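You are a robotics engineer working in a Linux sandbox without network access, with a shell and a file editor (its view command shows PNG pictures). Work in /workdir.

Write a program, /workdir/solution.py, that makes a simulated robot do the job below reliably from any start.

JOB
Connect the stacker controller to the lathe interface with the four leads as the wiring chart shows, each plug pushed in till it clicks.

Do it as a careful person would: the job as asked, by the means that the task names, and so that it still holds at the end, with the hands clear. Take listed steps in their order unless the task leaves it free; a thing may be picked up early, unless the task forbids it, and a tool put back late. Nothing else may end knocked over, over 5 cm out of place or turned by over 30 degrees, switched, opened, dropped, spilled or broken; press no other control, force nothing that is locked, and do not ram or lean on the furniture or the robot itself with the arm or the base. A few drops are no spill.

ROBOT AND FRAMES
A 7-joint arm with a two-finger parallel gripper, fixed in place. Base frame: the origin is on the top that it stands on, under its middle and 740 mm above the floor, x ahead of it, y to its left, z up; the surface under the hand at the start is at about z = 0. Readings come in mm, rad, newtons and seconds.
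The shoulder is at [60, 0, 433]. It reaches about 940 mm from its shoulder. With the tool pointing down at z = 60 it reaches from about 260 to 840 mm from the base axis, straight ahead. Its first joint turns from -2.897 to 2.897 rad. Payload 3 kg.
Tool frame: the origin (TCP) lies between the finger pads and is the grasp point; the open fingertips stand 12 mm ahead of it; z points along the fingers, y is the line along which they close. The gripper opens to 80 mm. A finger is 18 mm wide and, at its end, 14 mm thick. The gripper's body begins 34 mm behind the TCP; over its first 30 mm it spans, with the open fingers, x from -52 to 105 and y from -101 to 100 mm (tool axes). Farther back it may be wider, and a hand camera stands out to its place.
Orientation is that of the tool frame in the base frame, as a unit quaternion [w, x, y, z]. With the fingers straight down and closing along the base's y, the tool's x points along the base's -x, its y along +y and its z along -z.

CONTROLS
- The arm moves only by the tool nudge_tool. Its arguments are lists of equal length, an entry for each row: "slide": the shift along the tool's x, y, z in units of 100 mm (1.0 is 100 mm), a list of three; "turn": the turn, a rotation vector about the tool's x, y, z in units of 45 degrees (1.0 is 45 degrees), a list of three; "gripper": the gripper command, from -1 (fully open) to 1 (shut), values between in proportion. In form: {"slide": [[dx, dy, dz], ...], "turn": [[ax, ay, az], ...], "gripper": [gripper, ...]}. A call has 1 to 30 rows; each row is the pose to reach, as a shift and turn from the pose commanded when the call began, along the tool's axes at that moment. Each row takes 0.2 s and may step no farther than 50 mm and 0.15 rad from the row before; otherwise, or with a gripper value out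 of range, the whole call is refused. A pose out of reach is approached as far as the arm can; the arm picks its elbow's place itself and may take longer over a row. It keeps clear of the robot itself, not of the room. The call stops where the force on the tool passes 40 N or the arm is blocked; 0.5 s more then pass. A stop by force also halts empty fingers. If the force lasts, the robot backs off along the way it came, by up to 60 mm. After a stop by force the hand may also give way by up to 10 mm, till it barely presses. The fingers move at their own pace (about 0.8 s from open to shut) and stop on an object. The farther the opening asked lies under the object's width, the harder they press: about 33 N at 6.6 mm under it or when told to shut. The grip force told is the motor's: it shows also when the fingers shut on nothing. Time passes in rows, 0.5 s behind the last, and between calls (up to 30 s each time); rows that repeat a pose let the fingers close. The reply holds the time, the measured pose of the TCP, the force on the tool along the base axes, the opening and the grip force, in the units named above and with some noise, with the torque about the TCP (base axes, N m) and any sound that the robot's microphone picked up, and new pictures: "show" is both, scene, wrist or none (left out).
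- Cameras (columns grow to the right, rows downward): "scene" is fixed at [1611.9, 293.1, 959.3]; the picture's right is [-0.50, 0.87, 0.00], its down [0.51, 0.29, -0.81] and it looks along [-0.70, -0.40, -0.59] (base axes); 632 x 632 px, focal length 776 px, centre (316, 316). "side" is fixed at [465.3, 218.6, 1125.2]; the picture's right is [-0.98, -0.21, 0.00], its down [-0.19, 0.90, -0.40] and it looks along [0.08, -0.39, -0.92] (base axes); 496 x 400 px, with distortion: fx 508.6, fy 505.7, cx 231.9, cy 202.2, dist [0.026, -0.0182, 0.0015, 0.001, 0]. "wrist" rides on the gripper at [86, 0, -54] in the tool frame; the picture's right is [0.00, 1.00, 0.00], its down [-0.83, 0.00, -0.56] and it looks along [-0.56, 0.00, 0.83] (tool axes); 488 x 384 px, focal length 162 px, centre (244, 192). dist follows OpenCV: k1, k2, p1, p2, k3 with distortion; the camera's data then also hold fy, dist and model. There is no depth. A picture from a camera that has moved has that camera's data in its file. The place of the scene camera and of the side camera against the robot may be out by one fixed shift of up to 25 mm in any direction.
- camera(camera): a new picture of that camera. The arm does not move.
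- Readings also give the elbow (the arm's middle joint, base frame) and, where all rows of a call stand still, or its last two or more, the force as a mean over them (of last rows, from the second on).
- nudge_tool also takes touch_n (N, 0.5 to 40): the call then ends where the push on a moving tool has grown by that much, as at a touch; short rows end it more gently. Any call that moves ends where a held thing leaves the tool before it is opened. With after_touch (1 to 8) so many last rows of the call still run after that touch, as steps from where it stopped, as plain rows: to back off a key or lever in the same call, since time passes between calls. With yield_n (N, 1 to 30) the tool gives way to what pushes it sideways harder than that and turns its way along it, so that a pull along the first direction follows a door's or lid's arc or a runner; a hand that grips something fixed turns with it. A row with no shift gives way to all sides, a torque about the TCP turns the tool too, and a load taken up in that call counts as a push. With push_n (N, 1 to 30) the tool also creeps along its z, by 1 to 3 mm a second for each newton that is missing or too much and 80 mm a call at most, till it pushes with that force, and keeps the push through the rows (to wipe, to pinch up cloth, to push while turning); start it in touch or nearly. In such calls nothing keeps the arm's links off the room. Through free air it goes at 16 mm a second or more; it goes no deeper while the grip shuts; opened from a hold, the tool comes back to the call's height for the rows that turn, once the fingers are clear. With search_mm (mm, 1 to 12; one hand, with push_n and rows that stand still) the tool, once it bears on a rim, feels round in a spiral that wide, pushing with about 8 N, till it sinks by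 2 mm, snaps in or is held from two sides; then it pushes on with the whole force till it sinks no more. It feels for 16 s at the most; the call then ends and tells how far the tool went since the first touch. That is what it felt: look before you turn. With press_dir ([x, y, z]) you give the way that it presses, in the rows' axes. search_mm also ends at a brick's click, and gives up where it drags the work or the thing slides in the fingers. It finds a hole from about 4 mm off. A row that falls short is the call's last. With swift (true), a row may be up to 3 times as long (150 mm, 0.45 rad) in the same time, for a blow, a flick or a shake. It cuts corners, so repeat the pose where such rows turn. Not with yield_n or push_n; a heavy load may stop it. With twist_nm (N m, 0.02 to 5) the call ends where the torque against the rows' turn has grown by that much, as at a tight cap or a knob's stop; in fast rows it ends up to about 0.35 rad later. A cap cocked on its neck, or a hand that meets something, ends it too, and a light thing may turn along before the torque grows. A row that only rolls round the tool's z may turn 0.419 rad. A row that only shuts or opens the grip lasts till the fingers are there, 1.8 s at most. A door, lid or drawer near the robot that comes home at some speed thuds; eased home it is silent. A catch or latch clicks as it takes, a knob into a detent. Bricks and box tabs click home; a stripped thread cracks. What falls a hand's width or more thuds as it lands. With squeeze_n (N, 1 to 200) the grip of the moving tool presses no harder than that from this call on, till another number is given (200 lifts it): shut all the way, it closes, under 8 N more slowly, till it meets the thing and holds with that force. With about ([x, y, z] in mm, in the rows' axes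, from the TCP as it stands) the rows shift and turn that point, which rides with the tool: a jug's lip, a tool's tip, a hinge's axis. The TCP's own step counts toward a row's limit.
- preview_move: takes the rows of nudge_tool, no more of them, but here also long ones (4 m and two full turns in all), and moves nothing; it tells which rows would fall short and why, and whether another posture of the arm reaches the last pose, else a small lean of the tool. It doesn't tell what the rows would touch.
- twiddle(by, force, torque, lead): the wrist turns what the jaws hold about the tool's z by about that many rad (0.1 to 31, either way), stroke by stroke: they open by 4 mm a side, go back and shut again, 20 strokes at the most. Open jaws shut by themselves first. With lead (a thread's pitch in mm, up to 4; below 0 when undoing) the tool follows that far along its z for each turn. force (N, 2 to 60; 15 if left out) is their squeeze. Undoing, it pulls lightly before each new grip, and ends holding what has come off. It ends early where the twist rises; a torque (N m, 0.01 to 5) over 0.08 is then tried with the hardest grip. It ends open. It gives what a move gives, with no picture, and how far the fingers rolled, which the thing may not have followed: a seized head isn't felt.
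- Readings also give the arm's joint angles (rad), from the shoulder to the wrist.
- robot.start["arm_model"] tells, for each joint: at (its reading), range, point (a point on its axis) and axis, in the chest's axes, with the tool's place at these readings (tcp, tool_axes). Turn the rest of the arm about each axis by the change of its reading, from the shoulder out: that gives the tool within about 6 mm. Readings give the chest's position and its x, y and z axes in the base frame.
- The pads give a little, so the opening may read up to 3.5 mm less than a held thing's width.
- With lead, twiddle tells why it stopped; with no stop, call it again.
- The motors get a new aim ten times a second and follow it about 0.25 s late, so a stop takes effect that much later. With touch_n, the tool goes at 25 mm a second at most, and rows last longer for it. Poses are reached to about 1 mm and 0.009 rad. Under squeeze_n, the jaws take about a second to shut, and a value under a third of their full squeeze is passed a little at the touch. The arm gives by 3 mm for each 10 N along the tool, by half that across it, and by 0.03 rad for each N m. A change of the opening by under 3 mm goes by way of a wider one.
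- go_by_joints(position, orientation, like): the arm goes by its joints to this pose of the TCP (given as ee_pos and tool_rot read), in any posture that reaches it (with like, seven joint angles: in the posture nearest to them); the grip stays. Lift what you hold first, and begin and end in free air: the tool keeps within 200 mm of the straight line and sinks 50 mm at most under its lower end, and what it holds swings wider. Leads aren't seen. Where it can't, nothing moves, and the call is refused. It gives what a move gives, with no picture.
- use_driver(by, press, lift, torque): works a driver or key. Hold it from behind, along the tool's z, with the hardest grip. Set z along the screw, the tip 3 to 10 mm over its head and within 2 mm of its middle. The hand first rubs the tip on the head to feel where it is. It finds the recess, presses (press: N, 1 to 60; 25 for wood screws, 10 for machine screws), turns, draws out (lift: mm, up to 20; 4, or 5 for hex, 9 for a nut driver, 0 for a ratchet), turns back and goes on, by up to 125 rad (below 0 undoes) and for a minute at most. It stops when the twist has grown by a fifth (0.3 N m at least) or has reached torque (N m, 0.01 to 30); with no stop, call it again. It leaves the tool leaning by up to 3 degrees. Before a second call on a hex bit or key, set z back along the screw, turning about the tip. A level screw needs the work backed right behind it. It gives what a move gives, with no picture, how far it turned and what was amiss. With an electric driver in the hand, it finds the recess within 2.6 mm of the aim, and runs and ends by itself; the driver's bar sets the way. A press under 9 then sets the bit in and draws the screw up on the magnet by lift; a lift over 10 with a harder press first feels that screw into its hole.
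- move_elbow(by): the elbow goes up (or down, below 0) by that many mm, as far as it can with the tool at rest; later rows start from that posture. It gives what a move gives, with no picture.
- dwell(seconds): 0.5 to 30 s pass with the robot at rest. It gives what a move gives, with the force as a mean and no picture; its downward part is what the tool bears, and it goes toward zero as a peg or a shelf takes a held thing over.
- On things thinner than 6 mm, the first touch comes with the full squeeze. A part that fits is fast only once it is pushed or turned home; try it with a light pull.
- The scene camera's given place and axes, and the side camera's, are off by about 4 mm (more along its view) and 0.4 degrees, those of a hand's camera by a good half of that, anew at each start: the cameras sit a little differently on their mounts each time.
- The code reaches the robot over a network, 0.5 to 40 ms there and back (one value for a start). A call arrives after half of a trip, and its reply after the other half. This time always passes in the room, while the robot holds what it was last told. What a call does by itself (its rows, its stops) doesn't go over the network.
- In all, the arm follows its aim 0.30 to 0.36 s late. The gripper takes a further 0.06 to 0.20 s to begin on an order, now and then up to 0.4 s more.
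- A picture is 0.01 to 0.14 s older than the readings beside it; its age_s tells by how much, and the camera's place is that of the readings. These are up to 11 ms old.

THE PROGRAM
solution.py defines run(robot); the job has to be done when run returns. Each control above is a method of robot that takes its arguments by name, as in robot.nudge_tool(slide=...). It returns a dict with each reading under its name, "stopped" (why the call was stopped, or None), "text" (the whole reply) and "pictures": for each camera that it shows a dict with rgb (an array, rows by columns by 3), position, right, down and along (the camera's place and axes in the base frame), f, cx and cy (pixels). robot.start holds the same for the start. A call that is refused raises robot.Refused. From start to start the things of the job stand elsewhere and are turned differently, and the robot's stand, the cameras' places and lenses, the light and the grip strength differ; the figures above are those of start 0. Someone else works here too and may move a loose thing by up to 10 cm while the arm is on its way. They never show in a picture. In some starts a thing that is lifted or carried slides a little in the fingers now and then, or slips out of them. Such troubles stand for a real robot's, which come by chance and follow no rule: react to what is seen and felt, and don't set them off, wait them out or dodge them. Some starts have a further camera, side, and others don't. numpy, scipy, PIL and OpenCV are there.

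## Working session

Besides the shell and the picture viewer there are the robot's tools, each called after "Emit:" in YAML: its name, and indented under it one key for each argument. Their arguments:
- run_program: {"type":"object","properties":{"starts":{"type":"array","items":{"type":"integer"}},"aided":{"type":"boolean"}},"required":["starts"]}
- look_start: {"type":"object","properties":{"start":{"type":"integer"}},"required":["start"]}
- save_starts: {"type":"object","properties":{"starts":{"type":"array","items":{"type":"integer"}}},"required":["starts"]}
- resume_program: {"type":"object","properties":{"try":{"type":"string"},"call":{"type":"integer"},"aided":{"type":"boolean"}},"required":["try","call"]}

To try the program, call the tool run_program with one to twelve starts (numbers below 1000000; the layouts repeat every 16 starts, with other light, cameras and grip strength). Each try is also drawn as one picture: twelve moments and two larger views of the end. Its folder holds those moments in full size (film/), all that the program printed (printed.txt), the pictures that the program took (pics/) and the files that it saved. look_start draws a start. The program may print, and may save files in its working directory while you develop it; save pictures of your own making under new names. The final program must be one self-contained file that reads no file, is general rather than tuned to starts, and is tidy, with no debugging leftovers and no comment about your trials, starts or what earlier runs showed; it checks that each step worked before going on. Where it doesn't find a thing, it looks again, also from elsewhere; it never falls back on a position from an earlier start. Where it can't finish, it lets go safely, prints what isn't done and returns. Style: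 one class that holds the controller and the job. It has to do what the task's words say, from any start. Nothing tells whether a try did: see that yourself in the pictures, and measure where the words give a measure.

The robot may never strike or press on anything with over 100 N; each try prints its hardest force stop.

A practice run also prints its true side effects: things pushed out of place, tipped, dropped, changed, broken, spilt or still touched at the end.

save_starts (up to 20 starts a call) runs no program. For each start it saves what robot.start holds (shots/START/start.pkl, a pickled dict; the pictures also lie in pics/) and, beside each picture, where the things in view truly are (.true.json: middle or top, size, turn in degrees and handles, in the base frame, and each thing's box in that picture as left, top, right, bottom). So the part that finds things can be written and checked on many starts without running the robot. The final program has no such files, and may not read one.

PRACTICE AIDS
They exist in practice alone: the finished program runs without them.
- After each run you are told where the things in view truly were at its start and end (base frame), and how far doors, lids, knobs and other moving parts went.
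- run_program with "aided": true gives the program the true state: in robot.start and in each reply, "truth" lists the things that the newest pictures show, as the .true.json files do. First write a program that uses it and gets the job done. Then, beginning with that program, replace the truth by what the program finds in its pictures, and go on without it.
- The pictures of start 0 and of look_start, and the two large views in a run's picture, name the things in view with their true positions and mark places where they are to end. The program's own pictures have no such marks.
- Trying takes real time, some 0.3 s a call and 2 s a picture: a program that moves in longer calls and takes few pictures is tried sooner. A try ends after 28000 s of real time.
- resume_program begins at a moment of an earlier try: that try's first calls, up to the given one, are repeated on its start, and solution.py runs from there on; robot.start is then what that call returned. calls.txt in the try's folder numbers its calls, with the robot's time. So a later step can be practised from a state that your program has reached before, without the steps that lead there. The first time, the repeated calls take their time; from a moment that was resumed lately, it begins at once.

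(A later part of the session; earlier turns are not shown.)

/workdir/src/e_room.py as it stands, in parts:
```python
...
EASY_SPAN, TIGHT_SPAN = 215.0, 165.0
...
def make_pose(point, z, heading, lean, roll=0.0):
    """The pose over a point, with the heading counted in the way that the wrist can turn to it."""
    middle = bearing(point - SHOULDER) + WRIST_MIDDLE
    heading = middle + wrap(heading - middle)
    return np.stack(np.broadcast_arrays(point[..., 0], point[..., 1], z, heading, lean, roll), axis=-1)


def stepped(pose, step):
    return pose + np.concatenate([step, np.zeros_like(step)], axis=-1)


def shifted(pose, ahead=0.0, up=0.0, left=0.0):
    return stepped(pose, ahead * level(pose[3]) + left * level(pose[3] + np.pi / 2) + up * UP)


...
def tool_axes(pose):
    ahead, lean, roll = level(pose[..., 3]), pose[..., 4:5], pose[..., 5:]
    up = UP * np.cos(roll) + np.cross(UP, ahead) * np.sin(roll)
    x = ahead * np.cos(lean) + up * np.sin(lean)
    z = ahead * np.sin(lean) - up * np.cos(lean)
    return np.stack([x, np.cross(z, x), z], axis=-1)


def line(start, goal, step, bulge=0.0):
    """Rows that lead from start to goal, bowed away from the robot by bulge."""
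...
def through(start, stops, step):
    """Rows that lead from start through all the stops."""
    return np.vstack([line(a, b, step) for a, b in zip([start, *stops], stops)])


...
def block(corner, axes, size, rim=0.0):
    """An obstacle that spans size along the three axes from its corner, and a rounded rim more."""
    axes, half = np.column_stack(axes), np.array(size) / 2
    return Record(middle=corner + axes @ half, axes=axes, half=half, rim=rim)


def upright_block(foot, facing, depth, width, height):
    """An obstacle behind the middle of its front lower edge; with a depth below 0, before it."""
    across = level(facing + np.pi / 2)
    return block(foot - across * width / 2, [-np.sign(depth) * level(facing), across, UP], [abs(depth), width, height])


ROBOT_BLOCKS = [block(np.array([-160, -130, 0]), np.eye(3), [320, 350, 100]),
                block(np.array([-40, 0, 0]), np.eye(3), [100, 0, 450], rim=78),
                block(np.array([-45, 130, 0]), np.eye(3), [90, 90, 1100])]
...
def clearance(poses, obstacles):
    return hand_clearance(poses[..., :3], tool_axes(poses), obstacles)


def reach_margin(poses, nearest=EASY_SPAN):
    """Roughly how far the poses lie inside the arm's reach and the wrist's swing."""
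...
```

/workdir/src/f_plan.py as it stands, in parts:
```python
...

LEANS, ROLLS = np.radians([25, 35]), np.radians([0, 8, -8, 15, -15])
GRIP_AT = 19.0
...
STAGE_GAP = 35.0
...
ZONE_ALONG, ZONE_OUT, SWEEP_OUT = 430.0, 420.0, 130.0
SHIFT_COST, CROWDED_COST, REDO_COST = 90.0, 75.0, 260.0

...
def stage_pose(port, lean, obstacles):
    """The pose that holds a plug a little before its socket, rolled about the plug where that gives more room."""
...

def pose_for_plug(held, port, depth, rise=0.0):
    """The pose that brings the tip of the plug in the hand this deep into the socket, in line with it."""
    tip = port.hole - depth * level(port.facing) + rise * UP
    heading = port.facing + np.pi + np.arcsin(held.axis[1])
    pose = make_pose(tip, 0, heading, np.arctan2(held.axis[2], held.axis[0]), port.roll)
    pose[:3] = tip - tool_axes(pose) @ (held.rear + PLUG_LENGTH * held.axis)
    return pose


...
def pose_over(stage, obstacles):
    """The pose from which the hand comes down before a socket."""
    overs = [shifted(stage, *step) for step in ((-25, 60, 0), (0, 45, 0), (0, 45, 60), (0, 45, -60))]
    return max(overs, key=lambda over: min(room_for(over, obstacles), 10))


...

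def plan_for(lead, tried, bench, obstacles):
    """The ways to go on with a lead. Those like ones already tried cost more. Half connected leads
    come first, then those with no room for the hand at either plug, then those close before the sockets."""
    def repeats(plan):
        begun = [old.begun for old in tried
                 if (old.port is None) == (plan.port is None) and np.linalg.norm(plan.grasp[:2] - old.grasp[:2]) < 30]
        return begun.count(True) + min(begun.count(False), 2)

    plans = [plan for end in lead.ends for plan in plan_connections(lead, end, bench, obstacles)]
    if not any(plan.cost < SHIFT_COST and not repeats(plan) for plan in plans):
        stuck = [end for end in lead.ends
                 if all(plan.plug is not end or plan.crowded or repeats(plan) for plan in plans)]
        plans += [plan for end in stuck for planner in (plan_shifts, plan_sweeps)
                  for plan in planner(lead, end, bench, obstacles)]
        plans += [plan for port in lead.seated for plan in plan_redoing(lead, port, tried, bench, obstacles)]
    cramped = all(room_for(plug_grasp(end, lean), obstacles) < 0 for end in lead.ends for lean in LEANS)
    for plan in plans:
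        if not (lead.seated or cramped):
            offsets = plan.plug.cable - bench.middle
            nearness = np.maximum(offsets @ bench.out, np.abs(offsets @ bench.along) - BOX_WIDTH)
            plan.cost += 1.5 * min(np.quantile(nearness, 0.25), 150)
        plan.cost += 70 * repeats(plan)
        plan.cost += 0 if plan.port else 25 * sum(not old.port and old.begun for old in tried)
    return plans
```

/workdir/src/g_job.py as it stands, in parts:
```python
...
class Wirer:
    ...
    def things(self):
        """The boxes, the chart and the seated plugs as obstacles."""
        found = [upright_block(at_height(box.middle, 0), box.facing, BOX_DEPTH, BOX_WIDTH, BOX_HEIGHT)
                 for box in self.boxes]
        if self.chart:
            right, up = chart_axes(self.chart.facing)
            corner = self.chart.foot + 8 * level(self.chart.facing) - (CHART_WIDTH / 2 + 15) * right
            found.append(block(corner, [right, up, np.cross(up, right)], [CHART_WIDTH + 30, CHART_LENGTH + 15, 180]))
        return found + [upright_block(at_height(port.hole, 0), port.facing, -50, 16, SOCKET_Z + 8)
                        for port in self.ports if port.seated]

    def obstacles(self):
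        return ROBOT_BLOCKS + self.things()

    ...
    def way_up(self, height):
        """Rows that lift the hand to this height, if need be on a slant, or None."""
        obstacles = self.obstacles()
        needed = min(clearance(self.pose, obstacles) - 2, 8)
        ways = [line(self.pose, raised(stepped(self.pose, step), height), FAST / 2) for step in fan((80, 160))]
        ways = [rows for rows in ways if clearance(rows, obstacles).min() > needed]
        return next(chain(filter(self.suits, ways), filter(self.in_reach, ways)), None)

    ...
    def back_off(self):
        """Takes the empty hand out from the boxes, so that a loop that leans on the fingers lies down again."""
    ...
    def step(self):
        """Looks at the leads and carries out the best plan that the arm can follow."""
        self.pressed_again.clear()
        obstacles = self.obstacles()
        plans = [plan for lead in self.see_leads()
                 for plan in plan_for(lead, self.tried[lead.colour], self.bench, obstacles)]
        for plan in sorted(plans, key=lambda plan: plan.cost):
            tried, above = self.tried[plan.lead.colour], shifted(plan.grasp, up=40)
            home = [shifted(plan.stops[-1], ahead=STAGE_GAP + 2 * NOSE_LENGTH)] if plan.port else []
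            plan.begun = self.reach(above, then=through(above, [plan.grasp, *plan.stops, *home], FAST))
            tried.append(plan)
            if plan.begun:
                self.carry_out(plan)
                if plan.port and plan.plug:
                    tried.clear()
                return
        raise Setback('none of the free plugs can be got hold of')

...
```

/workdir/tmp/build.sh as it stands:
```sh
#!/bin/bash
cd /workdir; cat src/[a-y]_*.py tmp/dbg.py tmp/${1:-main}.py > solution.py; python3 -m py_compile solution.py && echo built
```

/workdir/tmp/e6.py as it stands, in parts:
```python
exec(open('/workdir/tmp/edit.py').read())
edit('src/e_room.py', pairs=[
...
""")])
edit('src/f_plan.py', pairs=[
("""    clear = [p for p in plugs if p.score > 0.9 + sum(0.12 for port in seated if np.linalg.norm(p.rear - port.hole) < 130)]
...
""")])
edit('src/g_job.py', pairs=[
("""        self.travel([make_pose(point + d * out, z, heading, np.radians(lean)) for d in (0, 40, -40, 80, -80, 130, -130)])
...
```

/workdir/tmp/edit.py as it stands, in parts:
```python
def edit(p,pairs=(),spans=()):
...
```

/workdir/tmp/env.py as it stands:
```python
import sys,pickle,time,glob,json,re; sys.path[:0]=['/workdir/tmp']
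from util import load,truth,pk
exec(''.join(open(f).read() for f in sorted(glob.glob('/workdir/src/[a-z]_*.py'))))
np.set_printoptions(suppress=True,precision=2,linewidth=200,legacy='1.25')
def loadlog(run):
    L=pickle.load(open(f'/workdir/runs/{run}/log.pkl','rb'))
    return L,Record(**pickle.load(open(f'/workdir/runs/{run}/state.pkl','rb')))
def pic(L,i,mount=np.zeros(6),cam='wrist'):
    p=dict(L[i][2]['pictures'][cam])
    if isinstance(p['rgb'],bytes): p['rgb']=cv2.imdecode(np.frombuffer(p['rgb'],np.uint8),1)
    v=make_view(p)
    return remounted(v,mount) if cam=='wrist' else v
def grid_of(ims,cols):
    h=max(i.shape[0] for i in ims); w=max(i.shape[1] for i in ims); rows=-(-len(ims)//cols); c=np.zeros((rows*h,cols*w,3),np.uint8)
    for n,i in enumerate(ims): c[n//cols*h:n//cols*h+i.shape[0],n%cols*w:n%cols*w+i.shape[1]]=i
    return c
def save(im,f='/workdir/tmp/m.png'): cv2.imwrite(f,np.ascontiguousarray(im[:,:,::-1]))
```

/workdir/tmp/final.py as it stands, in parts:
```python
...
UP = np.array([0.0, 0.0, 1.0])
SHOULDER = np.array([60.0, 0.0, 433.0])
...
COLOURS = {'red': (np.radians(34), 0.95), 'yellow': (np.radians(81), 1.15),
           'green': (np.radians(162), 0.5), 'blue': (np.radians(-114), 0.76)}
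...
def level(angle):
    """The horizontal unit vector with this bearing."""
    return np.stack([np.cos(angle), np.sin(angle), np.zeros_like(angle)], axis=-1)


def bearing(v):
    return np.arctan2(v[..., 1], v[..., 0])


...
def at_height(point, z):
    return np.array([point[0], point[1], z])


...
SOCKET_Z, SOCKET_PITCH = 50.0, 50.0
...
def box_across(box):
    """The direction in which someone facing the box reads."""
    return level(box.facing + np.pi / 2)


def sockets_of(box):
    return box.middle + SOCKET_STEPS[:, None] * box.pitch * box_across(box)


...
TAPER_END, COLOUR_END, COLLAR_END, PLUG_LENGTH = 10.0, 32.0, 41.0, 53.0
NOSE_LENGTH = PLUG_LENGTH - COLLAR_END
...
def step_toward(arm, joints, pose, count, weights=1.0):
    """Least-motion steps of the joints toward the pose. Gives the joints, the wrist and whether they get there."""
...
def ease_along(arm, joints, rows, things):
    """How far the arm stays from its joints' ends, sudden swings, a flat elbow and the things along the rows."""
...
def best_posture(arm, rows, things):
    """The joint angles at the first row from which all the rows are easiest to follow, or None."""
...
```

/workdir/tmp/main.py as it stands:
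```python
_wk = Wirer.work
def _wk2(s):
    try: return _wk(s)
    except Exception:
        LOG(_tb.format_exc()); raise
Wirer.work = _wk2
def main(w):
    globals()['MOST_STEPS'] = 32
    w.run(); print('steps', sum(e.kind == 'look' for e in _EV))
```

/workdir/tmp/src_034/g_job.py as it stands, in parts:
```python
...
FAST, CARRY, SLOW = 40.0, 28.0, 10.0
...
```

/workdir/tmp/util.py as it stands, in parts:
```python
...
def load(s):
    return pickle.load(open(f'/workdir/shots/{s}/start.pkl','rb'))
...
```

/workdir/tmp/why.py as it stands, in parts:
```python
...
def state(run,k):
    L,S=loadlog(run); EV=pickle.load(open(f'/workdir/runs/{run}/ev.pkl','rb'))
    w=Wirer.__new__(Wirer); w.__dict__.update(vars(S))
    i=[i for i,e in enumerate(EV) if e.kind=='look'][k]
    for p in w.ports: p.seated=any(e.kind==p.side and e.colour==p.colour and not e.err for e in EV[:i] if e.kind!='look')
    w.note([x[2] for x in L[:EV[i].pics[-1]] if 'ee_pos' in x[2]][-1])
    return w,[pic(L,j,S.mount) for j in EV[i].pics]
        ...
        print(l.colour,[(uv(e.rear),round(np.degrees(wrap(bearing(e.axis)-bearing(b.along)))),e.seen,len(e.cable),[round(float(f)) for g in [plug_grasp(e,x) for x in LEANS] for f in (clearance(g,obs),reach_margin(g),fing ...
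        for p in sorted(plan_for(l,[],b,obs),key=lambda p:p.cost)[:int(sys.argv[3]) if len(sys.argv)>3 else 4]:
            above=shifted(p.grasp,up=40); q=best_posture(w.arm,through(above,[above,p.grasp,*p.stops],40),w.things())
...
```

View /workdir/tmp/m.png

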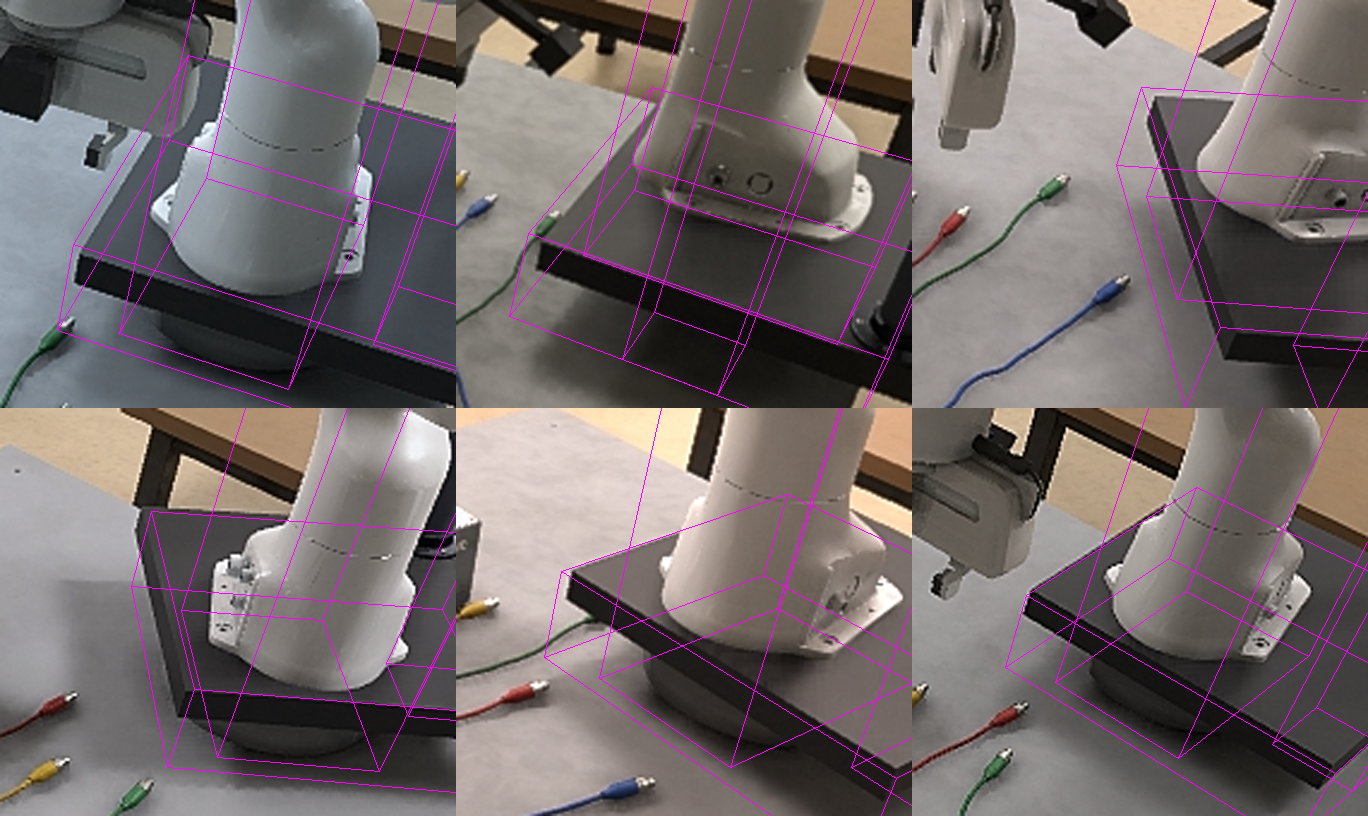

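```bash
cd /workdir && cat > tmp/t_feas.py <<'E'
exec(open('/workdir/tmp/env.py').read())
L,S=loadlog('039_start96')
def world(rot,u0,v0):
    a=np.radians(rot); al,out=level(a),level(a+np.pi/2); mid=u0*al+v0*out
    w=Wirer.__new__(Wirer); w.arm=S.arm
    w.bench=Record(middle=mid,along=al,out=out)
    w.boxes=[Record(middle=mid+d*al+50*UP,facing=a+np.pi/2,pitch=50.) for d in (-135,135)]
    w.chart=Record(foot=mid+490*al-90*out,facing=a+np.pi/2)
    w.ports=[Record(hole=h,facing=b.facing,roll=0.,seated=False) for b in w.boxes for h in sockets_of(b)[::-1]]
    return w
def port_ok(w,p):
    for q in w.ports: q.seated=q is not p
    obs=w.obstacles(); ok=''
    for lean in LEANS:
        st=stage_pose(p,lean,obs); ov=pose_over(st,obs); home=shifted(st,ahead=STAGE_GAP+NOSE_LENGTH)
        rows=through(ov,[ov,st,shifted(st,ahead=STAGE_GAP+2*NOSE_LENGTH)],40)
        if reach_margin(np.array([ov,st]),TIGHT_SPAN).min()<0: ok=ok or 'r'
        elif clearance(np.array([ov,st,home]),obs).min()<2: ok=ok or 'c'
        elif best_posture(w.arm,rows,w.things()) is None: ok=ok or 'p'
        else: return '.' if abs(st[5])<.01 else str(int(abs(np.degrees(st[5]))//7.4))
    return ok
SEEN={(450,-250,0),(400,-250,0),(400,-350,0),(500,-200,-45),(550,-200,0),(450,-350,0),(450,-350,45),(450,-300,45),(400,-400,90),(350,-400,0),(450,-300,0)}
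def table(f):
  for rot in (-90,-45,0,45,90):
    print('rot %4d'%rot,' '.join('%5d'%u for u in (300,350,400,450,500,550,600)))
    for v0 in (-150,-200,-250,-300,-350,-400,-450):
        print('  v0',v0,' '.join((f(world(rot,u0,v0))+'* '[(u0,v0,rot) not in SEEN]) if 460<np.hypot(u0,v0)<625 else '     ' for u0 in (300,350,400,450,500,550,600)))
if __name__=='__main__':
    if len(sys.argv)>1: ROLLS=np.radians(eval(sys.argv[1]))
    table(lambda w:''.join(port_ok(w,w.ports[i]) for i in (0,1,6,7)))
E
python3 tmp/t_feas.py > tmp/a.txt; python3 tmp/t_feas.py "[0,8,-8,15,-15,23,-23,30,-30]" > tmp/b.txt; paste tmp/a.txt tmp/b.txt
```

```text
rot  -90   300   350   400   450   500   550   600	rot  -90   300   350   400   450   500   550   600
  v0 -150                   1...  ....  ...1  ..1r 	  v0 -150                   1...  ....  ...1  ..1r 
  v0 -200                   1...  ....  ...1       	  v0 -200                   1...  ....  ...1       
  v0 -250             c1..  1...  ....  ...1       	  v0 -250             c1..  1...  ....  ...1       
  v0 -300       ....  ....  ....  ....             	  v0 -300       ....  ....  ....  ....             
  v0 -350 1...  ....  ....  ....  ....             	  v0 -350 1...  ....  ....  ....  ....             
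  v0 -400 p...  ....  ....  ....                   	  v0 -400 p...  ....  ....  ....                   
  v0 -450 p...  ....  ....                         	  v0 -450 p...  ....  ....                         
rot  -45   300   350   400   450   500   550   600	rot  -45   300   350   400   450   500   550   600
  v0 -150                   c...  ....  ....  ...1 	  v0 -150                   c...  ....  ....  ...1 
  v0 -200                   ....  ....* ....       	  v0 -200                   ....  ....* ....       
  v0 -250             ....  ....  ....  ....       	  v0 -250             ....  ....  ....  ....       
  v0 -300       ....  ....  ....  ....             	  v0 -300       ....  ....  ....  ....             
  v0 -350 1...  ....  ....  ....  ....             	  v0 -350 1...  ....  ....  ....  ....             
  v0 -400 ....  ....  ....  ....                   	  v0 -400 ....  ....  ....  ....                   
  v0 -450 ....  ....  ....                         	  v0 -450 ....  ....  ....                         
rot    0   300   350   400   450   500   550   600	rot    0   300   350   400   450   500   550   600
  v0 -150                   c...  ....  ....  .... 	  v0 -150                   c...  ....  ....  .... 
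  v0 -200                   c...  ....  ....*      	  v0 -200                   c...  ....  ....*      
  v0 -250             1...* ....* ....  ....       	  v0 -250             1...* ....* ....  ....       
  v0 -300       1...  ....  ....* ....             	  v0 -300       1...  ....  ....* ....             
  v0 -350 p...  ....  ....* ....* ....             	  v0 -350 p...  ....  ....* ....* ....             
  v0 -400 ....  ....* ....  ....                   	  v0 -400 ....  ....* ....  ....                   
  v0 -450 ....  ....  ....                         	  v0 -450 ....  ....  ....                         
rot   45   300   350   400   450   500   550   600	rot   45   300   350   400   450   500   550   600
  v0 -150                   c1..  1...  ....  ...1 	  v0 -150                   c1..  1...  ....  ...1 
  v0 -200                   1...  ....  ....       	  v0 -200                   1...  ....  ....       
  v0 -250             1...  ....  ....  ....       	  v0 -250             1...  ....  ....  ....       
  v0 -300       c...  ....  ....* ....             	  v0 -300       c...  ....  ....* ....             
  v0 -350 1...  ....  ....  ....* ....             	  v0 -350 1...  ....  ....  ....* ....             
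  v0 -400 ....  ....  ....  ....                   	  v0 -400 ....  ....  ....  ....                   
  v0 -450 ....  ....  ....                         	  v0 -450 ....  ....  ....                         
rot   90   300   350   400   450   500   550   600	rot   90   300   350   400   450   500   550   600
  v0 -150                   cc..  c...  ...1  ..1r 	  v0 -150                   cc..  c...  ...1  ..1r 
  v0 -200                   cc..  c...  ....       	  v0 -200                   cc..  c...  ....       
  v0 -250             cc..  cc..  c...  ....       	  v0 -250             cc..  cc..  c...  ....       
  v0 -300       ....  ....  ....  ....             	  v0 -300       ....  ....  ....  ....             
  v0 -350 1...  ....  ....  ....  ....             	  v0 -350 1...  ....  ....  ....  ....             
  v0 -400 ....  ....  ....* ....                   	  v0 -400 ....  ....  ....* ....                   
  v0 -450 ....  ....  ....                         	  v0 -450 ....  ....  ....                         
```

```bash
cd /workdir && cat > tmp/t_f2.py <<'E'
exec(open('/workdir/tmp/t_feas.py').read().split("if __name__")[0])
for cfg in ((0,450,-200),(90,500,-200),(45,350,-300),(90,450,-250),(0,300,-350)):
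    w=world(*cfg); p=w.ports[0]
    for q in w.ports: q.seated=q is not p
    obs=w.obstacles(); print(cfg,p.hole)
    for lean in np.radians([15,25,35]):
        out=[]
        for roll in np.radians([0,-15,15,-30,30,-40,40]):
            place = p.hole + (STAGE_GAP + PLUG_LENGTH - GRIP_AT) * level(p.facing)
            st=stepped(make_pose(place, SOCKET_Z, p.facing + np.pi, lean, roll),9*(np.cos(roll)*UP-np.sin(roll)*box_across(p)))
            P=np.array([shifted(st,up=45),st,shifted(st,ahead=20),shifted(st,ahead=47)])
            out.append('%d:%s r%d'%(round(np.degrees(roll)),clearance(P,obs).round().astype(int).tolist(),reach_margin(P,TIGHT_SPAN).min()))
        print('  ',round(np.degrees(lean)),' '.join(out))
E
python3 tmp/t_f2.py
```

```text
(0, 450, -200) [ 240. -200.   50.]
   15 0:[29, -16, -16, 1] r6 -15:[-14, -26, -18, 1] r10 15:[34, 9, 9, 1] r33 -30:[-64, -64, -46, -20] r28 30:[30, -2, -6, -4] r80 -40:[-67, -67, -47, -20] r12 40:[10, -4, -8, -13] r117
   25 0:[22, -21, -21, 6] r6 -15:[-11, -24, -21, -8] r10 15:[35, 2, 2, 0] r30 -30:[-55, -55, -55, -50] r24 30:[30, 5, -4, -4] r74 -40:[-57, -57, -69, -60] r11 40:[14, 5, -6, -6] r109
   35 0:[14, -21, -21, -4] r8 -15:[-13, -29, -29, -16] r4 15:[34, -5, -5, 0] r32 -30:[-50, -50, -57, -42] r7 30:[31, 13, -3, -3] r73 -40:[-60, -60, -76, -56] r4 40:[20, 13, -7, -8] r104
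(90, 500, -200) [200. 290.  50.]
   15 0:[15, -16, -16, -16] r73 -15:[-34, -38, -36, -21] r51 15:[30, 4, 4, 1] r117 -30:[-34, -44, -44, -29] r57 30:[30, -2, -6, -4] r173 -40:[-34, -40, -40, -38] r68 40:[10, -4, -8, -13] r212
   25 0:[15, -23, -23, -23] r77 -15:[-25, -37, -36, -27] r53 15:[16, -2, -2, -2] r119 -30:[-31, -46, -46, -38] r50 30:[30, 5, -4, -4] r171 -40:[-34, -49, -49, -49] r52 40:[14, 5, -6, -6] r208
   35 0:[3, -31, -31, -27] r85 -15:[-27, -36, -41, -32] r60 15:[3, -6, -6, -6] r124 -30:[-29, -46, -46, -39] r51 30:[19, 11, -3, -3] r172 -40:[-35, -50, -50, -48] r50 40:[20, 13, -7, -8] r205
(45, 350, -300) [ 311.13 -113.14   50.  ]
   15 0:[2, 2, 14, 1] r0 -15:[-7, -12, 2, 1] r4 15:[34, 14, 9, 1] r7 -30:[-6, -14, -5, 1] r0 30:[30, -2, -6, -4] r38 -40:[-15, -18, -4, 1] r0 40:[10, -4, -8, -13] r68
   25 0:[-27, -27, -13, 9] r3 -15:[-46, -46, -27, -1] r25 15:[25, 8, 9, 0] r2 -30:[-46, -46, -27, -1] r6 30:[30, 5, -4, -4] r28 -40:[-49, -49, -29, -6] r0 40:[14, 5, -6, -6] r56
   35 0:[-35, -35, -33, -19] r3 -15:[-77, -77, -63, -36] r19 15:[8, 5, 11, 0] r1 -30:[-72, -72, -63, -37] r5 30:[31, 13, -3, -3] r24 -40:[-64, -64, -55, -33] r0 40:[20, 13, -7, -8] r49
(90, 450, -250) [250. 240.  50.]
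   15 0:[13, -16, 0, 1] r42 -15:[2, -18, -9, 1] r31 15:[15, -4, 2, 1] r79 -30:[-18, -26, -17, 1] r51 30:[16, -2, -6, -4] r131 -40:[-38, -38, -33, -16] r53 40:[10, -4, -8, -13] r169
   25 0:[-24, -24, -4, 2] r42 -15:[-24, -24, -15, 2] r31 15:[10, -11, -1, 0] r77 -30:[-24, -35, -26, -2] r42 30:[18, -2, -4, -4] r126 -40:[-36, -49, -29, -22] r43 40:[14, 3, -6, -6] r162
   35 0:[-32, -32, -35, -11] r46 -15:[-29, -32, -29, -11] r31 15:[2, -19, -4, 0] r79 -30:[-28, -43, -37, -15] r31 30:[19, -8, -4, -3] r123 -40:[-39, -48, -42, -21] r31 40:[20, -3, -7, -8] r156
(0, 300, -350) [  90. -350.   50.]
   15 0:[40, 16, 14, 1] r41 -15:[47, 17, 14, 1] r42 15:[34, 14, 9, 1] r46 -30:[51, 16, 13, 1] r50 30:[30, -2, -6, -4] r63 -40:[46, 14, 10, 1] r62 40:[10, -4, -8, -13] r82
   25 0:[41, 15, 14, 9] r44 -15:[43, 17, 14, 8] r43 15:[35, 16, 9, 0] r41 -30:[43, 21, 15, 8] r42 30:[30, 5, -4, -4] r50 -40:[43, 25, 18, 8] r50 40:[14, 5, -6, -6] r66
   35 0:[9, 9, 14, 8] r58 -15:[9, 9, 13, 8] r53 15:[13, 13, 11, 0] r43 -30:[9, 9, 15, 8] r41 30:[31, 13, -3, -3] r44 -40:[9, 9, 18, 8] r44 40:[20, 13, -7, -8] r56
```

```bash
cd /workdir && cat > tmp/t_f3.py <<'E'
exec(open('/workdir/tmp/t_feas.py').read().split("if __name__")[0])
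class Mock(Wirer):
    def follow(s,rows,hold=0,**o):
        for r in rows: s.joints=step_toward(s.arm,s.joints,r,8)[0]
        s.pose=np.array(rows[-1]); s.pose=make_pose(s.pose[:3],*s.pose[2:]); s.axes=tool_axes(s.pose); return False
    def go_by_joints(s,goal,posture): s.joints=posture; s.follow([goal]); return True
    def in_reach(s,rows): s.weak=True; return ease_along(s.arm,s.joints,rows,[block(np.array([0,0,-999.]),np.eye(3),[1,1,1])])>-0.1
    def look(s): return None
def survey(w0):
    w=Mock.__new__(Mock); w.__dict__.update(vars(w0)); b=w.bench; boxes,ports=w.boxes,w.ports; w.boxes=[]; w.ports=[]; w.width=22
    p=b.middle+170*b.out; p=SHOULDER+level(bearing(p-SHOULDER))*min(np.linalg.norm((p-SHOULDER)[:2]),430)
    w.pose=make_pose(p,340,np.pi,0.); az=bearing(p-SHOULDER)
    w.joints=step_toward(w.arm,np.array([az,-.3,0,2.7,0,.7,az]),w.pose,40)[0]; w.axes=tool_axes(w.pose)
    res=''; f=bearing(b.out); mid=b.middle+170*b.out+0*b.along
    def t(tag,fn,*a):
        nonlocal res
        w.weak=False
        try: fn(*a)
        except Setback: res+=tag.upper(); return
        if w.weak: res+=tag
    for al in (-130,180): t('f',w.look_down,mid+al*b.along+90*b.out,140,f+np.pi,45)
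    w.boxes=boxes
    for x in boxes: t('o',w.look_over,x,0)
    for x in boxes[::-1]: t('b',w.look_before,x,0)
    t('c',w.look_for_chart,15); w.ports=ports
    for al in (180,-170,180): t('l',w.look_down,b.middle+al*b.along+310*b.out,215,f+np.pi,28)
    for p in ports: p.seated=True
    for x in boxes: t('g',w.look_down,x.middle+110*b.out,135,f+np.pi,30); w.back_off()
    if w.way_up(300) is None: res+='U'
    return (res+'....')[:4]
table(survey)
E
time python3 tmp/t_f3.py
```

```text
rot  -90   300   350   400   450   500   550   600
  v0 -150                   ....  ....  ....  .... 
  v0 -200                   ....  ....  ....       
  v0 -250             ....  ....  ....  ....       
  v0 -300       ....  ....  ....  ....             
  v0 -350 ....  ....  ....  ....  ....             
  v0 -400 ....  ....  ....  ....                   
  v0 -450 ....  ....  ....                         
rot  -45   300   350   400   450   500   550   600
  v0 -150                   ....  ....  ....  .... 
  v0 -200                   ....  ....* ....       
  v0 -250             ....  ....  ....  ....       
  v0 -300       ....  ....  ....  ....             
  v0 -350 ....  ....  ....  ....  ....             
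  v0 -400 ....  ....  ....  ....                   
  v0 -450 ....  ....  ....                         
rot    0   300   350   400   450   500   550   600
  v0 -150                   ....  ....  ....  .... 
  v0 -200                   ....  ....  ....*      
  v0 -250             ....* ....* ....  ....       
  v0 -300       ....  ....  ....* ....             
  v0 -350 ....  ....  ....* ....* ....             
  v0 -400 ....  ....* ....  ....                   
  v0 -450 ....  ....  ....                         
rot   45   300   350   400   450   500   550   600
  v0 -150                   ....  ....  ....  .... 
  v0 -200                   ....  ....  ....       
  v0 -250             ....  ....  ....  ....       
  v0 -300       ....  ....  ....* ....             
  v0 -350 c...  ....  ....  ....* ....             
  v0 -400 ....  ....  ....  ....                   
  v0 -450 ....  ....  ....                         
rot   90   300   350   400   450   500   550   600
  v0 -150                   ....  ....  ....  .... 
  v0 -200                   ....  ....  ....       
  v0 -250             B...  ....  ....  ....       
  v0 -300       ....  ....  ....  ....             
  v0 -350 ....  ....  ....  ....  ....             
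  v0 -400 ....  ....  ....* ....                   
  v0 -450 ....  ....  ....                         
real	0m50.603s
user	0m50.505s
sys	0m0.096s
```

```bash
cd /workdir && cp -r src tmp/src_040 && cat > tmp/e7.py <<'E'
exec(open('/workdir/tmp/edit.py').read())
edit('src/f_plan.py', pairs=[
("np.radians([0, 8, -8, 15, -15])", "np.radians([0, 8, -8, 15, -15, 22, -22, 29, -29])"),
("SHIFT_COST, CROWDED_COST, REDO_COST = 90.0, 75.0, 260.0", "SHIFT_COST, CROWDED_COST, REDO_COST, BLOCKING_COST = 90.0, 75.0, 260.0, 600.0"),
("""def pose_for_plug(held""", '''def plug_block(port):
    """The room that a plug takes up in this socket."""
    return upright_block(at_height(port.hole, 0), port.facing, -50, 16, SOCKET_Z + 8)


def has_room(port, obstacles):
    """Whether the hand can bring a plug before this socket and push it home."""
    stage = stage_pose(port, LEANS[0], obstacles)
    return clearance(line(stage, shifted(stage, ahead=STAGE_GAP + NOSE_LENGTH), SLOW), obstacles).min() > 3


def blocks_others(lead, ports, obstacles):
    """Whether this lead's plugs, once in, would leave the hand no room at a socket that is still free."""
    later = obstacles + [plug_block(port) for port in lead.ports]
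    return any(has_room(port, obstacles) and not has_room(port, later)
               for port in ports if not port.seated and port.colour != lead.colour)


def pose_for_plug(held'''),
("def plan_for(lead, tried, bench, obstacles):", "def plan_for(lead, ports, tried, bench, obstacles):"),
("""    for plan in plans:
        if not (lead.seated or cramped):""", """    blocking = blocks_others(lead, ports, obstacles)
    for plan in plans:
        if not (lead.seated or cramped):"""),
("        plan.cost += 70 * repeats(plan)\n", "        plan.cost += 70 * repeats(plan) + BLOCKING_COST * blocking\n"),
])
edit('src/g_job.py', pairs=[
("""        return found + [upright_block(at_height(port.hole, 0), port.facing, -50, 16, SOCKET_Z + 8)
                        for port in self.ports if port.seated]
""", """        return found + [plug_block(port) for port in self.ports if port.seated]
"""),
("plan_for(lead, self.tried[lead.colour]", "plan_for(lead, self.ports, self.tried[lead.colour]")])
E
python3 tmp/e7.py; sed -i 's/plan_for(l,\[\],b,obs)/plan_for(l,w.ports,[],b,obs)/' tmp/why.py
cat > tmp/t_f4.py <<'E'
exec(open('/workdir/tmp/t_feas.py').read().split("if __name__")[0])
# ports by u: lathe blue green yellow red | stacker green red blue yellow
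def order(w):
    for p,c in zip(w.ports,'blue green yellow red green red blue yellow'.split()): p.colour=c
    s=''
    for _ in range(4):
        obs=w.obstacles(); left=[c for c in ('red','yellow','green','blue') if any(p.colour==c and not p.seated for p in w.ports)]
        free=[c for c in left if not blocks_others(Record(colour=c,ports=[p for p in w.ports if p.colour==c]),w.ports,obs)]
        c=(free or left)[0]; res=[]
        for p in w.ports:
            if p.colour!=c: continue
            obs=w.obstacles(); ok=''
            for lean in LEANS:
                st=stage_pose(p,lean,obs); ov=pose_over(st,obs); home=shifted(st,ahead=STAGE_GAP+NOSE_LENGTH)
                rows=through(ov,[ov,st,shifted(st,ahead=STAGE_GAP+2*NOSE_LENGTH)],40)
                if reach_margin(np.array([ov,st]),TIGHT_SPAN).min()<0: ok=ok or 'R'
                elif clearance(through(ov,[st,home],5),obs).min()<2: ok=ok or 'C'
                elif best_posture(w.arm,rows,w.things()) is None: ok=ok or 'P'
                else: ok=str(int(abs(np.degrees(st[5]))//7)); break
            p.seated=True; res.append(ok)
        s+=max(res) if max(res)!='0' else c[0] if c!=left[0] else '.'
    return s
table(order)
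E
python3 tmp/t_f4.py
```

```text
rot  -90   300   350   400   450   500   550   600
  v0 -150                   ...1  ....  .1..  .R.1 
  v0 -200                   ...1  ....  .1..       
  v0 -250             .13.  ...1  ....  .1..       
  v0 -300       ....  ....  ....  ....             
  v0 -350 ...1  ....  ....  ....  ....             
  v0 -400 ...P  ....  ....  ....                   
  v0 -450 ...P  ....  ....                         
rot  -45   300   350   400   450   500   550   600
  v0 -150                   ...C  ....  ....  .1.. 
  v0 -200                   ....  ....* ....       
  v0 -250             ....  ....  ....  ....       
  v0 -300       ....  ....  ....  ....             
  v0 -350 ...1  ....  ....  ....  ....             
  v0 -400 ....  ....  ....  ....                   
  v0 -450 ....  ....  ....                         
rot    0   300   350   400   450   500   550   600
  v0 -150                   .g3.  ....  ....  .... 
  v0 -200                   .g3.  ....  ....*      
  v0 -250             ...1* ....* ....  ....       
  v0 -300       ...1  ....  ....* ....             
  v0 -350 ...P  ....  ....* ....* ....             
  v0 -400 ....  ....* ....  ....                   
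  v0 -450 ....  ....  ....                         
rot   45   300   350   400   450   500   550   600
  v0 -150                   .CC.  ...C  ....  .1.. 
  v0 -200                   ...1  ....  ....       
  v0 -250             ...1  ....  ....  ....       
  v0 -300       ...C  ....  ....* ....             
  v0 -350 ...1  ....  ....  ....* ....             
  v0 -400 ....  ....  ....  ....                   
  v0 -450 ....  ....  ....                         
rot   90   300   350   400   450   500   550   600
  v0 -150                   ..CC  ...C  .1..  .R.1 
  v0 -200                   y3.C  .g3.  ....       
  v0 -250             .3CC  y3.C  .g3.  ....       
  v0 -300       .3..  ....  ....  ....             
  v0 -350 ...1  ....  ....  ....  ....             
  v0 -400 ....  ....  ....* ....                   
  v0 -450 ....  ....  ....                         
```

```bash
cd /workdir && cat > tmp/t_f2.py <<'E'
exec(open('/workdir/tmp/t_feas.py').read().split("if __name__")[0])
for cfg in ((45,350,-300),(-45,450,-150),(45,500,-150),(90,450,-250),(90,500,-150),(0,300,-350),(-90,300,-400)):
    w=world(*cfg); p=w.ports[0]
    obs=w.obstacles(); print(cfg,p.hole.round(),'chosen',np.degrees(stage_pose(p,LEANS[0],obs)[5]).round())
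    for lean in LEANS[:1]:
        out=[]
        for roll in np.radians([0,8,15,22,29]):
            place = p.hole + (STAGE_GAP + PLUG_LENGTH - GRIP_AT) * level(p.facing)
            st=stepped(make_pose(place, SOCKET_Z, p.facing + np.pi, lean, roll),9*(np.cos(roll)*UP-np.sin(roll)*box_across(p)))
            ov=pose_over(st,obs); P=np.array([ov,st,shifted(st,ahead=47)])
            q=best_posture(w.arm,through(ov,[ov,st,shifted(st,ahead=59)],40),w.things())
            out.append('%d:%s/%d r%d %s'%(round(np.degrees(roll)),clearance(P,obs).round().astype(int).tolist(),clearance(through(ov,P[1:],3),obs).min(),reach_margin(P,TIGHT_SPAN).min(),'P' if q is None else 'ok'))
        print('  ',round(np.degrees(lean)),' '.join(out))
E
python3 tmp/t_f2.py
```

```text
(45, 350, -300) [ 311. -113.   50.] chosen 22.0
   25 0:[29, -27, 9]/-26 r17 ok 8:[56, 1, 8]/1 r22 ok 15:[56, 8, 8]/8 r33 ok 22:[56, 18, 8]/8 r46 ok 29:[55, 20, 2]/2 r59 ok
(-45, 450, -150) [  64. -276.   50.] chosen 22.0
   25 0:[44, -4, 9]/-4 r49 ok 8:[54, -1, 8]/-1 r58 ok 15:[56, 3, 8]/3 r71 ok 22:[53, 15, 8]/8 r62 ok 29:[55, 20, 2]/2 r76 ok
(45, 500, -150) [311.  99.  50.] chosen 22.0
   25 0:[48, 1, 9]/0 r72 ok 8:[47, 4, 8]/1 r60 ok 15:[51, 8, 8]/8 r82 ok 22:[54, 18, 8]/8 r105 ok 29:[56, 20, 2]/2 r131 ok
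(90, 450, -250) [250. 240.  50.] chosen 22.0
   25 0:[22, -24, 2]/-23 r73 ok 8:[33, -17, 4]/-16 r86 ok 15:[43, -11, 8]/-11 r102 ok 22:[18, -6, 8]/-6 r99 ok 29:[18, -2, 2]/-2 r122 ok
(90, 500, -150) [150. 290.  50.] chosen 22.0
   25 0:[29, -31, -23]/-31 r103 ok 8:[34, -20, -10]/-20 r121 ok 15:[39, -13, -2]/-12 r140 ok 22:[46, -6, 7]/-6 r162 ok 29:[55, -5, 2]/-5 r186 ok
(0, 300, -350) [  90. -350.   50.] chosen 0.0
   25 0:[48, 38, 9]/8 r50 P 8:[56, 35, 8]/8 r49 ok 15:[56, 32, 8]/8 r53 ok 22:[56, 28, 8]/8 r60 ok 29:[55, 20, 2]/2 r71 ok
(-90, 300, -400) [-400.  -90.   50.] chosen 0.0
   25 0:[34, 38, 9]/8 r98 P 8:[47, 35, 8]/8 r101 ok 15:[64, 32, 8]/8 r106 ok 22:[81, 28, 8]/8 r113 ok 29:[81, 20, 2]/2 r123 ok
```

```bash
cd /workdir && cat > tmp/e8.py <<'E'
exec(open('/workdir/tmp/edit.py').read())
edit('src/f_plan.py', pairs=[
("clearance(line(stage, shifted(stage, ahead=STAGE_GAP + NOSE_LENGTH), SLOW), obstacles).min() > 3",
 "clearance(np.linspace(stage, shifted(stage, ahead=STAGE_GAP + NOSE_LENGTH), 6), obstacles).min() > 3")])
E
python3 tmp/e8.py; python3 tmp/t_f4.py; cat > tmp/t_f5.py <<'E'
exec(open('/workdir/tmp/env.py').read())
# does the wider choice of rolls, or the blocking rule, change anything in the practice layouts?
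import itertools
R9=ROLLS
for s in range(86,102):
    d=glob.glob(f'/workdir/runs/0[34]*_start{s}')[0]; S=Record(**pickle.load(open(d+'/state.pkl','rb')))
    w=Wirer.__new__(Wirer); w.__dict__.update(vars(S)); ch=set(); bl=set()
    for k in range(4):
      for done in itertools.combinations(COLOURS,k):
        for p in w.ports: p.seated=p.colour in done
        obs=w.obstacles()
        for p in w.ports:
            if p.seated: continue
            for lean in LEANS:
                ROLLS=R9[:5]; a=stage_pose(p,lean,obs)[5]; ROLLS=R9; b=stage_pose(p,lean,obs)[5]
                if a!=b: ch.add((p.colour,p.side,round(np.degrees(lean)),round(np.degrees(a)),round(np.degrees(b))))
        for c in COLOURS:
            if c not in done and blocks_others(Record(colour=c,ports=[p for p in w.ports if p.colour==c]),w.ports,obs): bl.add(c)
    print(s%16,ch,bl)
E
python3 tmp/t_f5.py
```

```text
rot  -90   300   350   400   450   500   550   600
  v0 -150                   ...1  ....  .1..  .R.1 
  v0 -200                   ...1  ....  .1..       
  v0 -250             .13.  ...1  ....  .1..       
  v0 -300       ....  ....  ....  ....             
  v0 -350 ...1  ....  ....  ....  ....             
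  v0 -400 ...P  ....  ....  ....                   
  v0 -450 ...P  ....  ....                         
rot  -45   300   350   400   450   500   550   600
  v0 -150                   .g3.  ....  ....  .1.. 
  v0 -200                   ....  ....* ....       
  v0 -250             ....  ....  ....  ....       
  v0 -300       ....  ....  ....  ....             
  v0 -350 ...1  ....  ....  ....  ....             
  v0 -400 ....  ....  ....  ....                   
  v0 -450 ....  ....  ....                         
rot    0   300   350   400   450   500   550   600
  v0 -150                   .g3.  ....  ....  .... 
  v0 -200                   .g3.  ....  ....*      
  v0 -250             ...1* ....* ....  ....       
  v0 -300       ...1  ....  ....* ....             
  v0 -350 ...P  ....  ....* ....* ....             
  v0 -400 ....  ....* ....  ....                   
  v0 -450 ....  ....  ....                         
rot   45   300   350   400   450   500   550   600
  v0 -150                   ..CC  ...C  ....  .1.. 
  v0 -200                   ...1  ....  ....       
  v0 -250             ...1  ....  ....  ....       
  v0 -300       .g3.  ....  ....* ....             
  v0 -350 ...1  ....  ....  ....* ....             
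  v0 -400 ....  ....  ....  ....                   
  v0 -450 ....  ....  ....                         
rot   90   300   350   400   450   500   550   600
  v0 -150                   ..CC  ...C  .1..  .R.1 
  v0 -200                   y3.C  .g3.  ....       
  v0 -250             .3CC  y3.C  .g3.  ....       
  v0 -300       .3..  ....  ....  ....             
  v0 -350 ...1  ....  ....  ....  ....             
  v0 -400 ....  ....  ....* ....                   
  v0 -450 ....  ....  ....                         
6 set() set()
7 {('green', 'lathe', 35, 8, 29)} set()
8 set() set()
9 set() set()
10 set() set()
11 set() set()
12 set() set()
13 set() set()
14 set() set()
15 set() set()
0 set() set()
1 set() set()
2 set() set()
3 set() set()
4 set() set()
5 set() set()
```

```bash
cd /workdir && cat tmp/main.py > tmp/main_plate.py && cat >> tmp/main_plate.py <<'E'
_sv = Wirer.survey
def _sv2(s):
    _sv(s); b = s.bench
    corner = b.middle - 290 * b.along + 70 * b.out
    ROBOT_BLOCKS.append(block(corner, [-b.along, b.out, UP], [250, 250, 100]))
Wirer.survey = _sv2
_pi = Wirer.plug_in
def _pi2(s, port):
    print(port.colour, port.side, 'roll %.0f' % np.degrees(port.roll), end='; ')
    return _pi(s, port)
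Wirer.plug_in = _pi2
E
tmp/build.sh main_plate
```

```text
built
```

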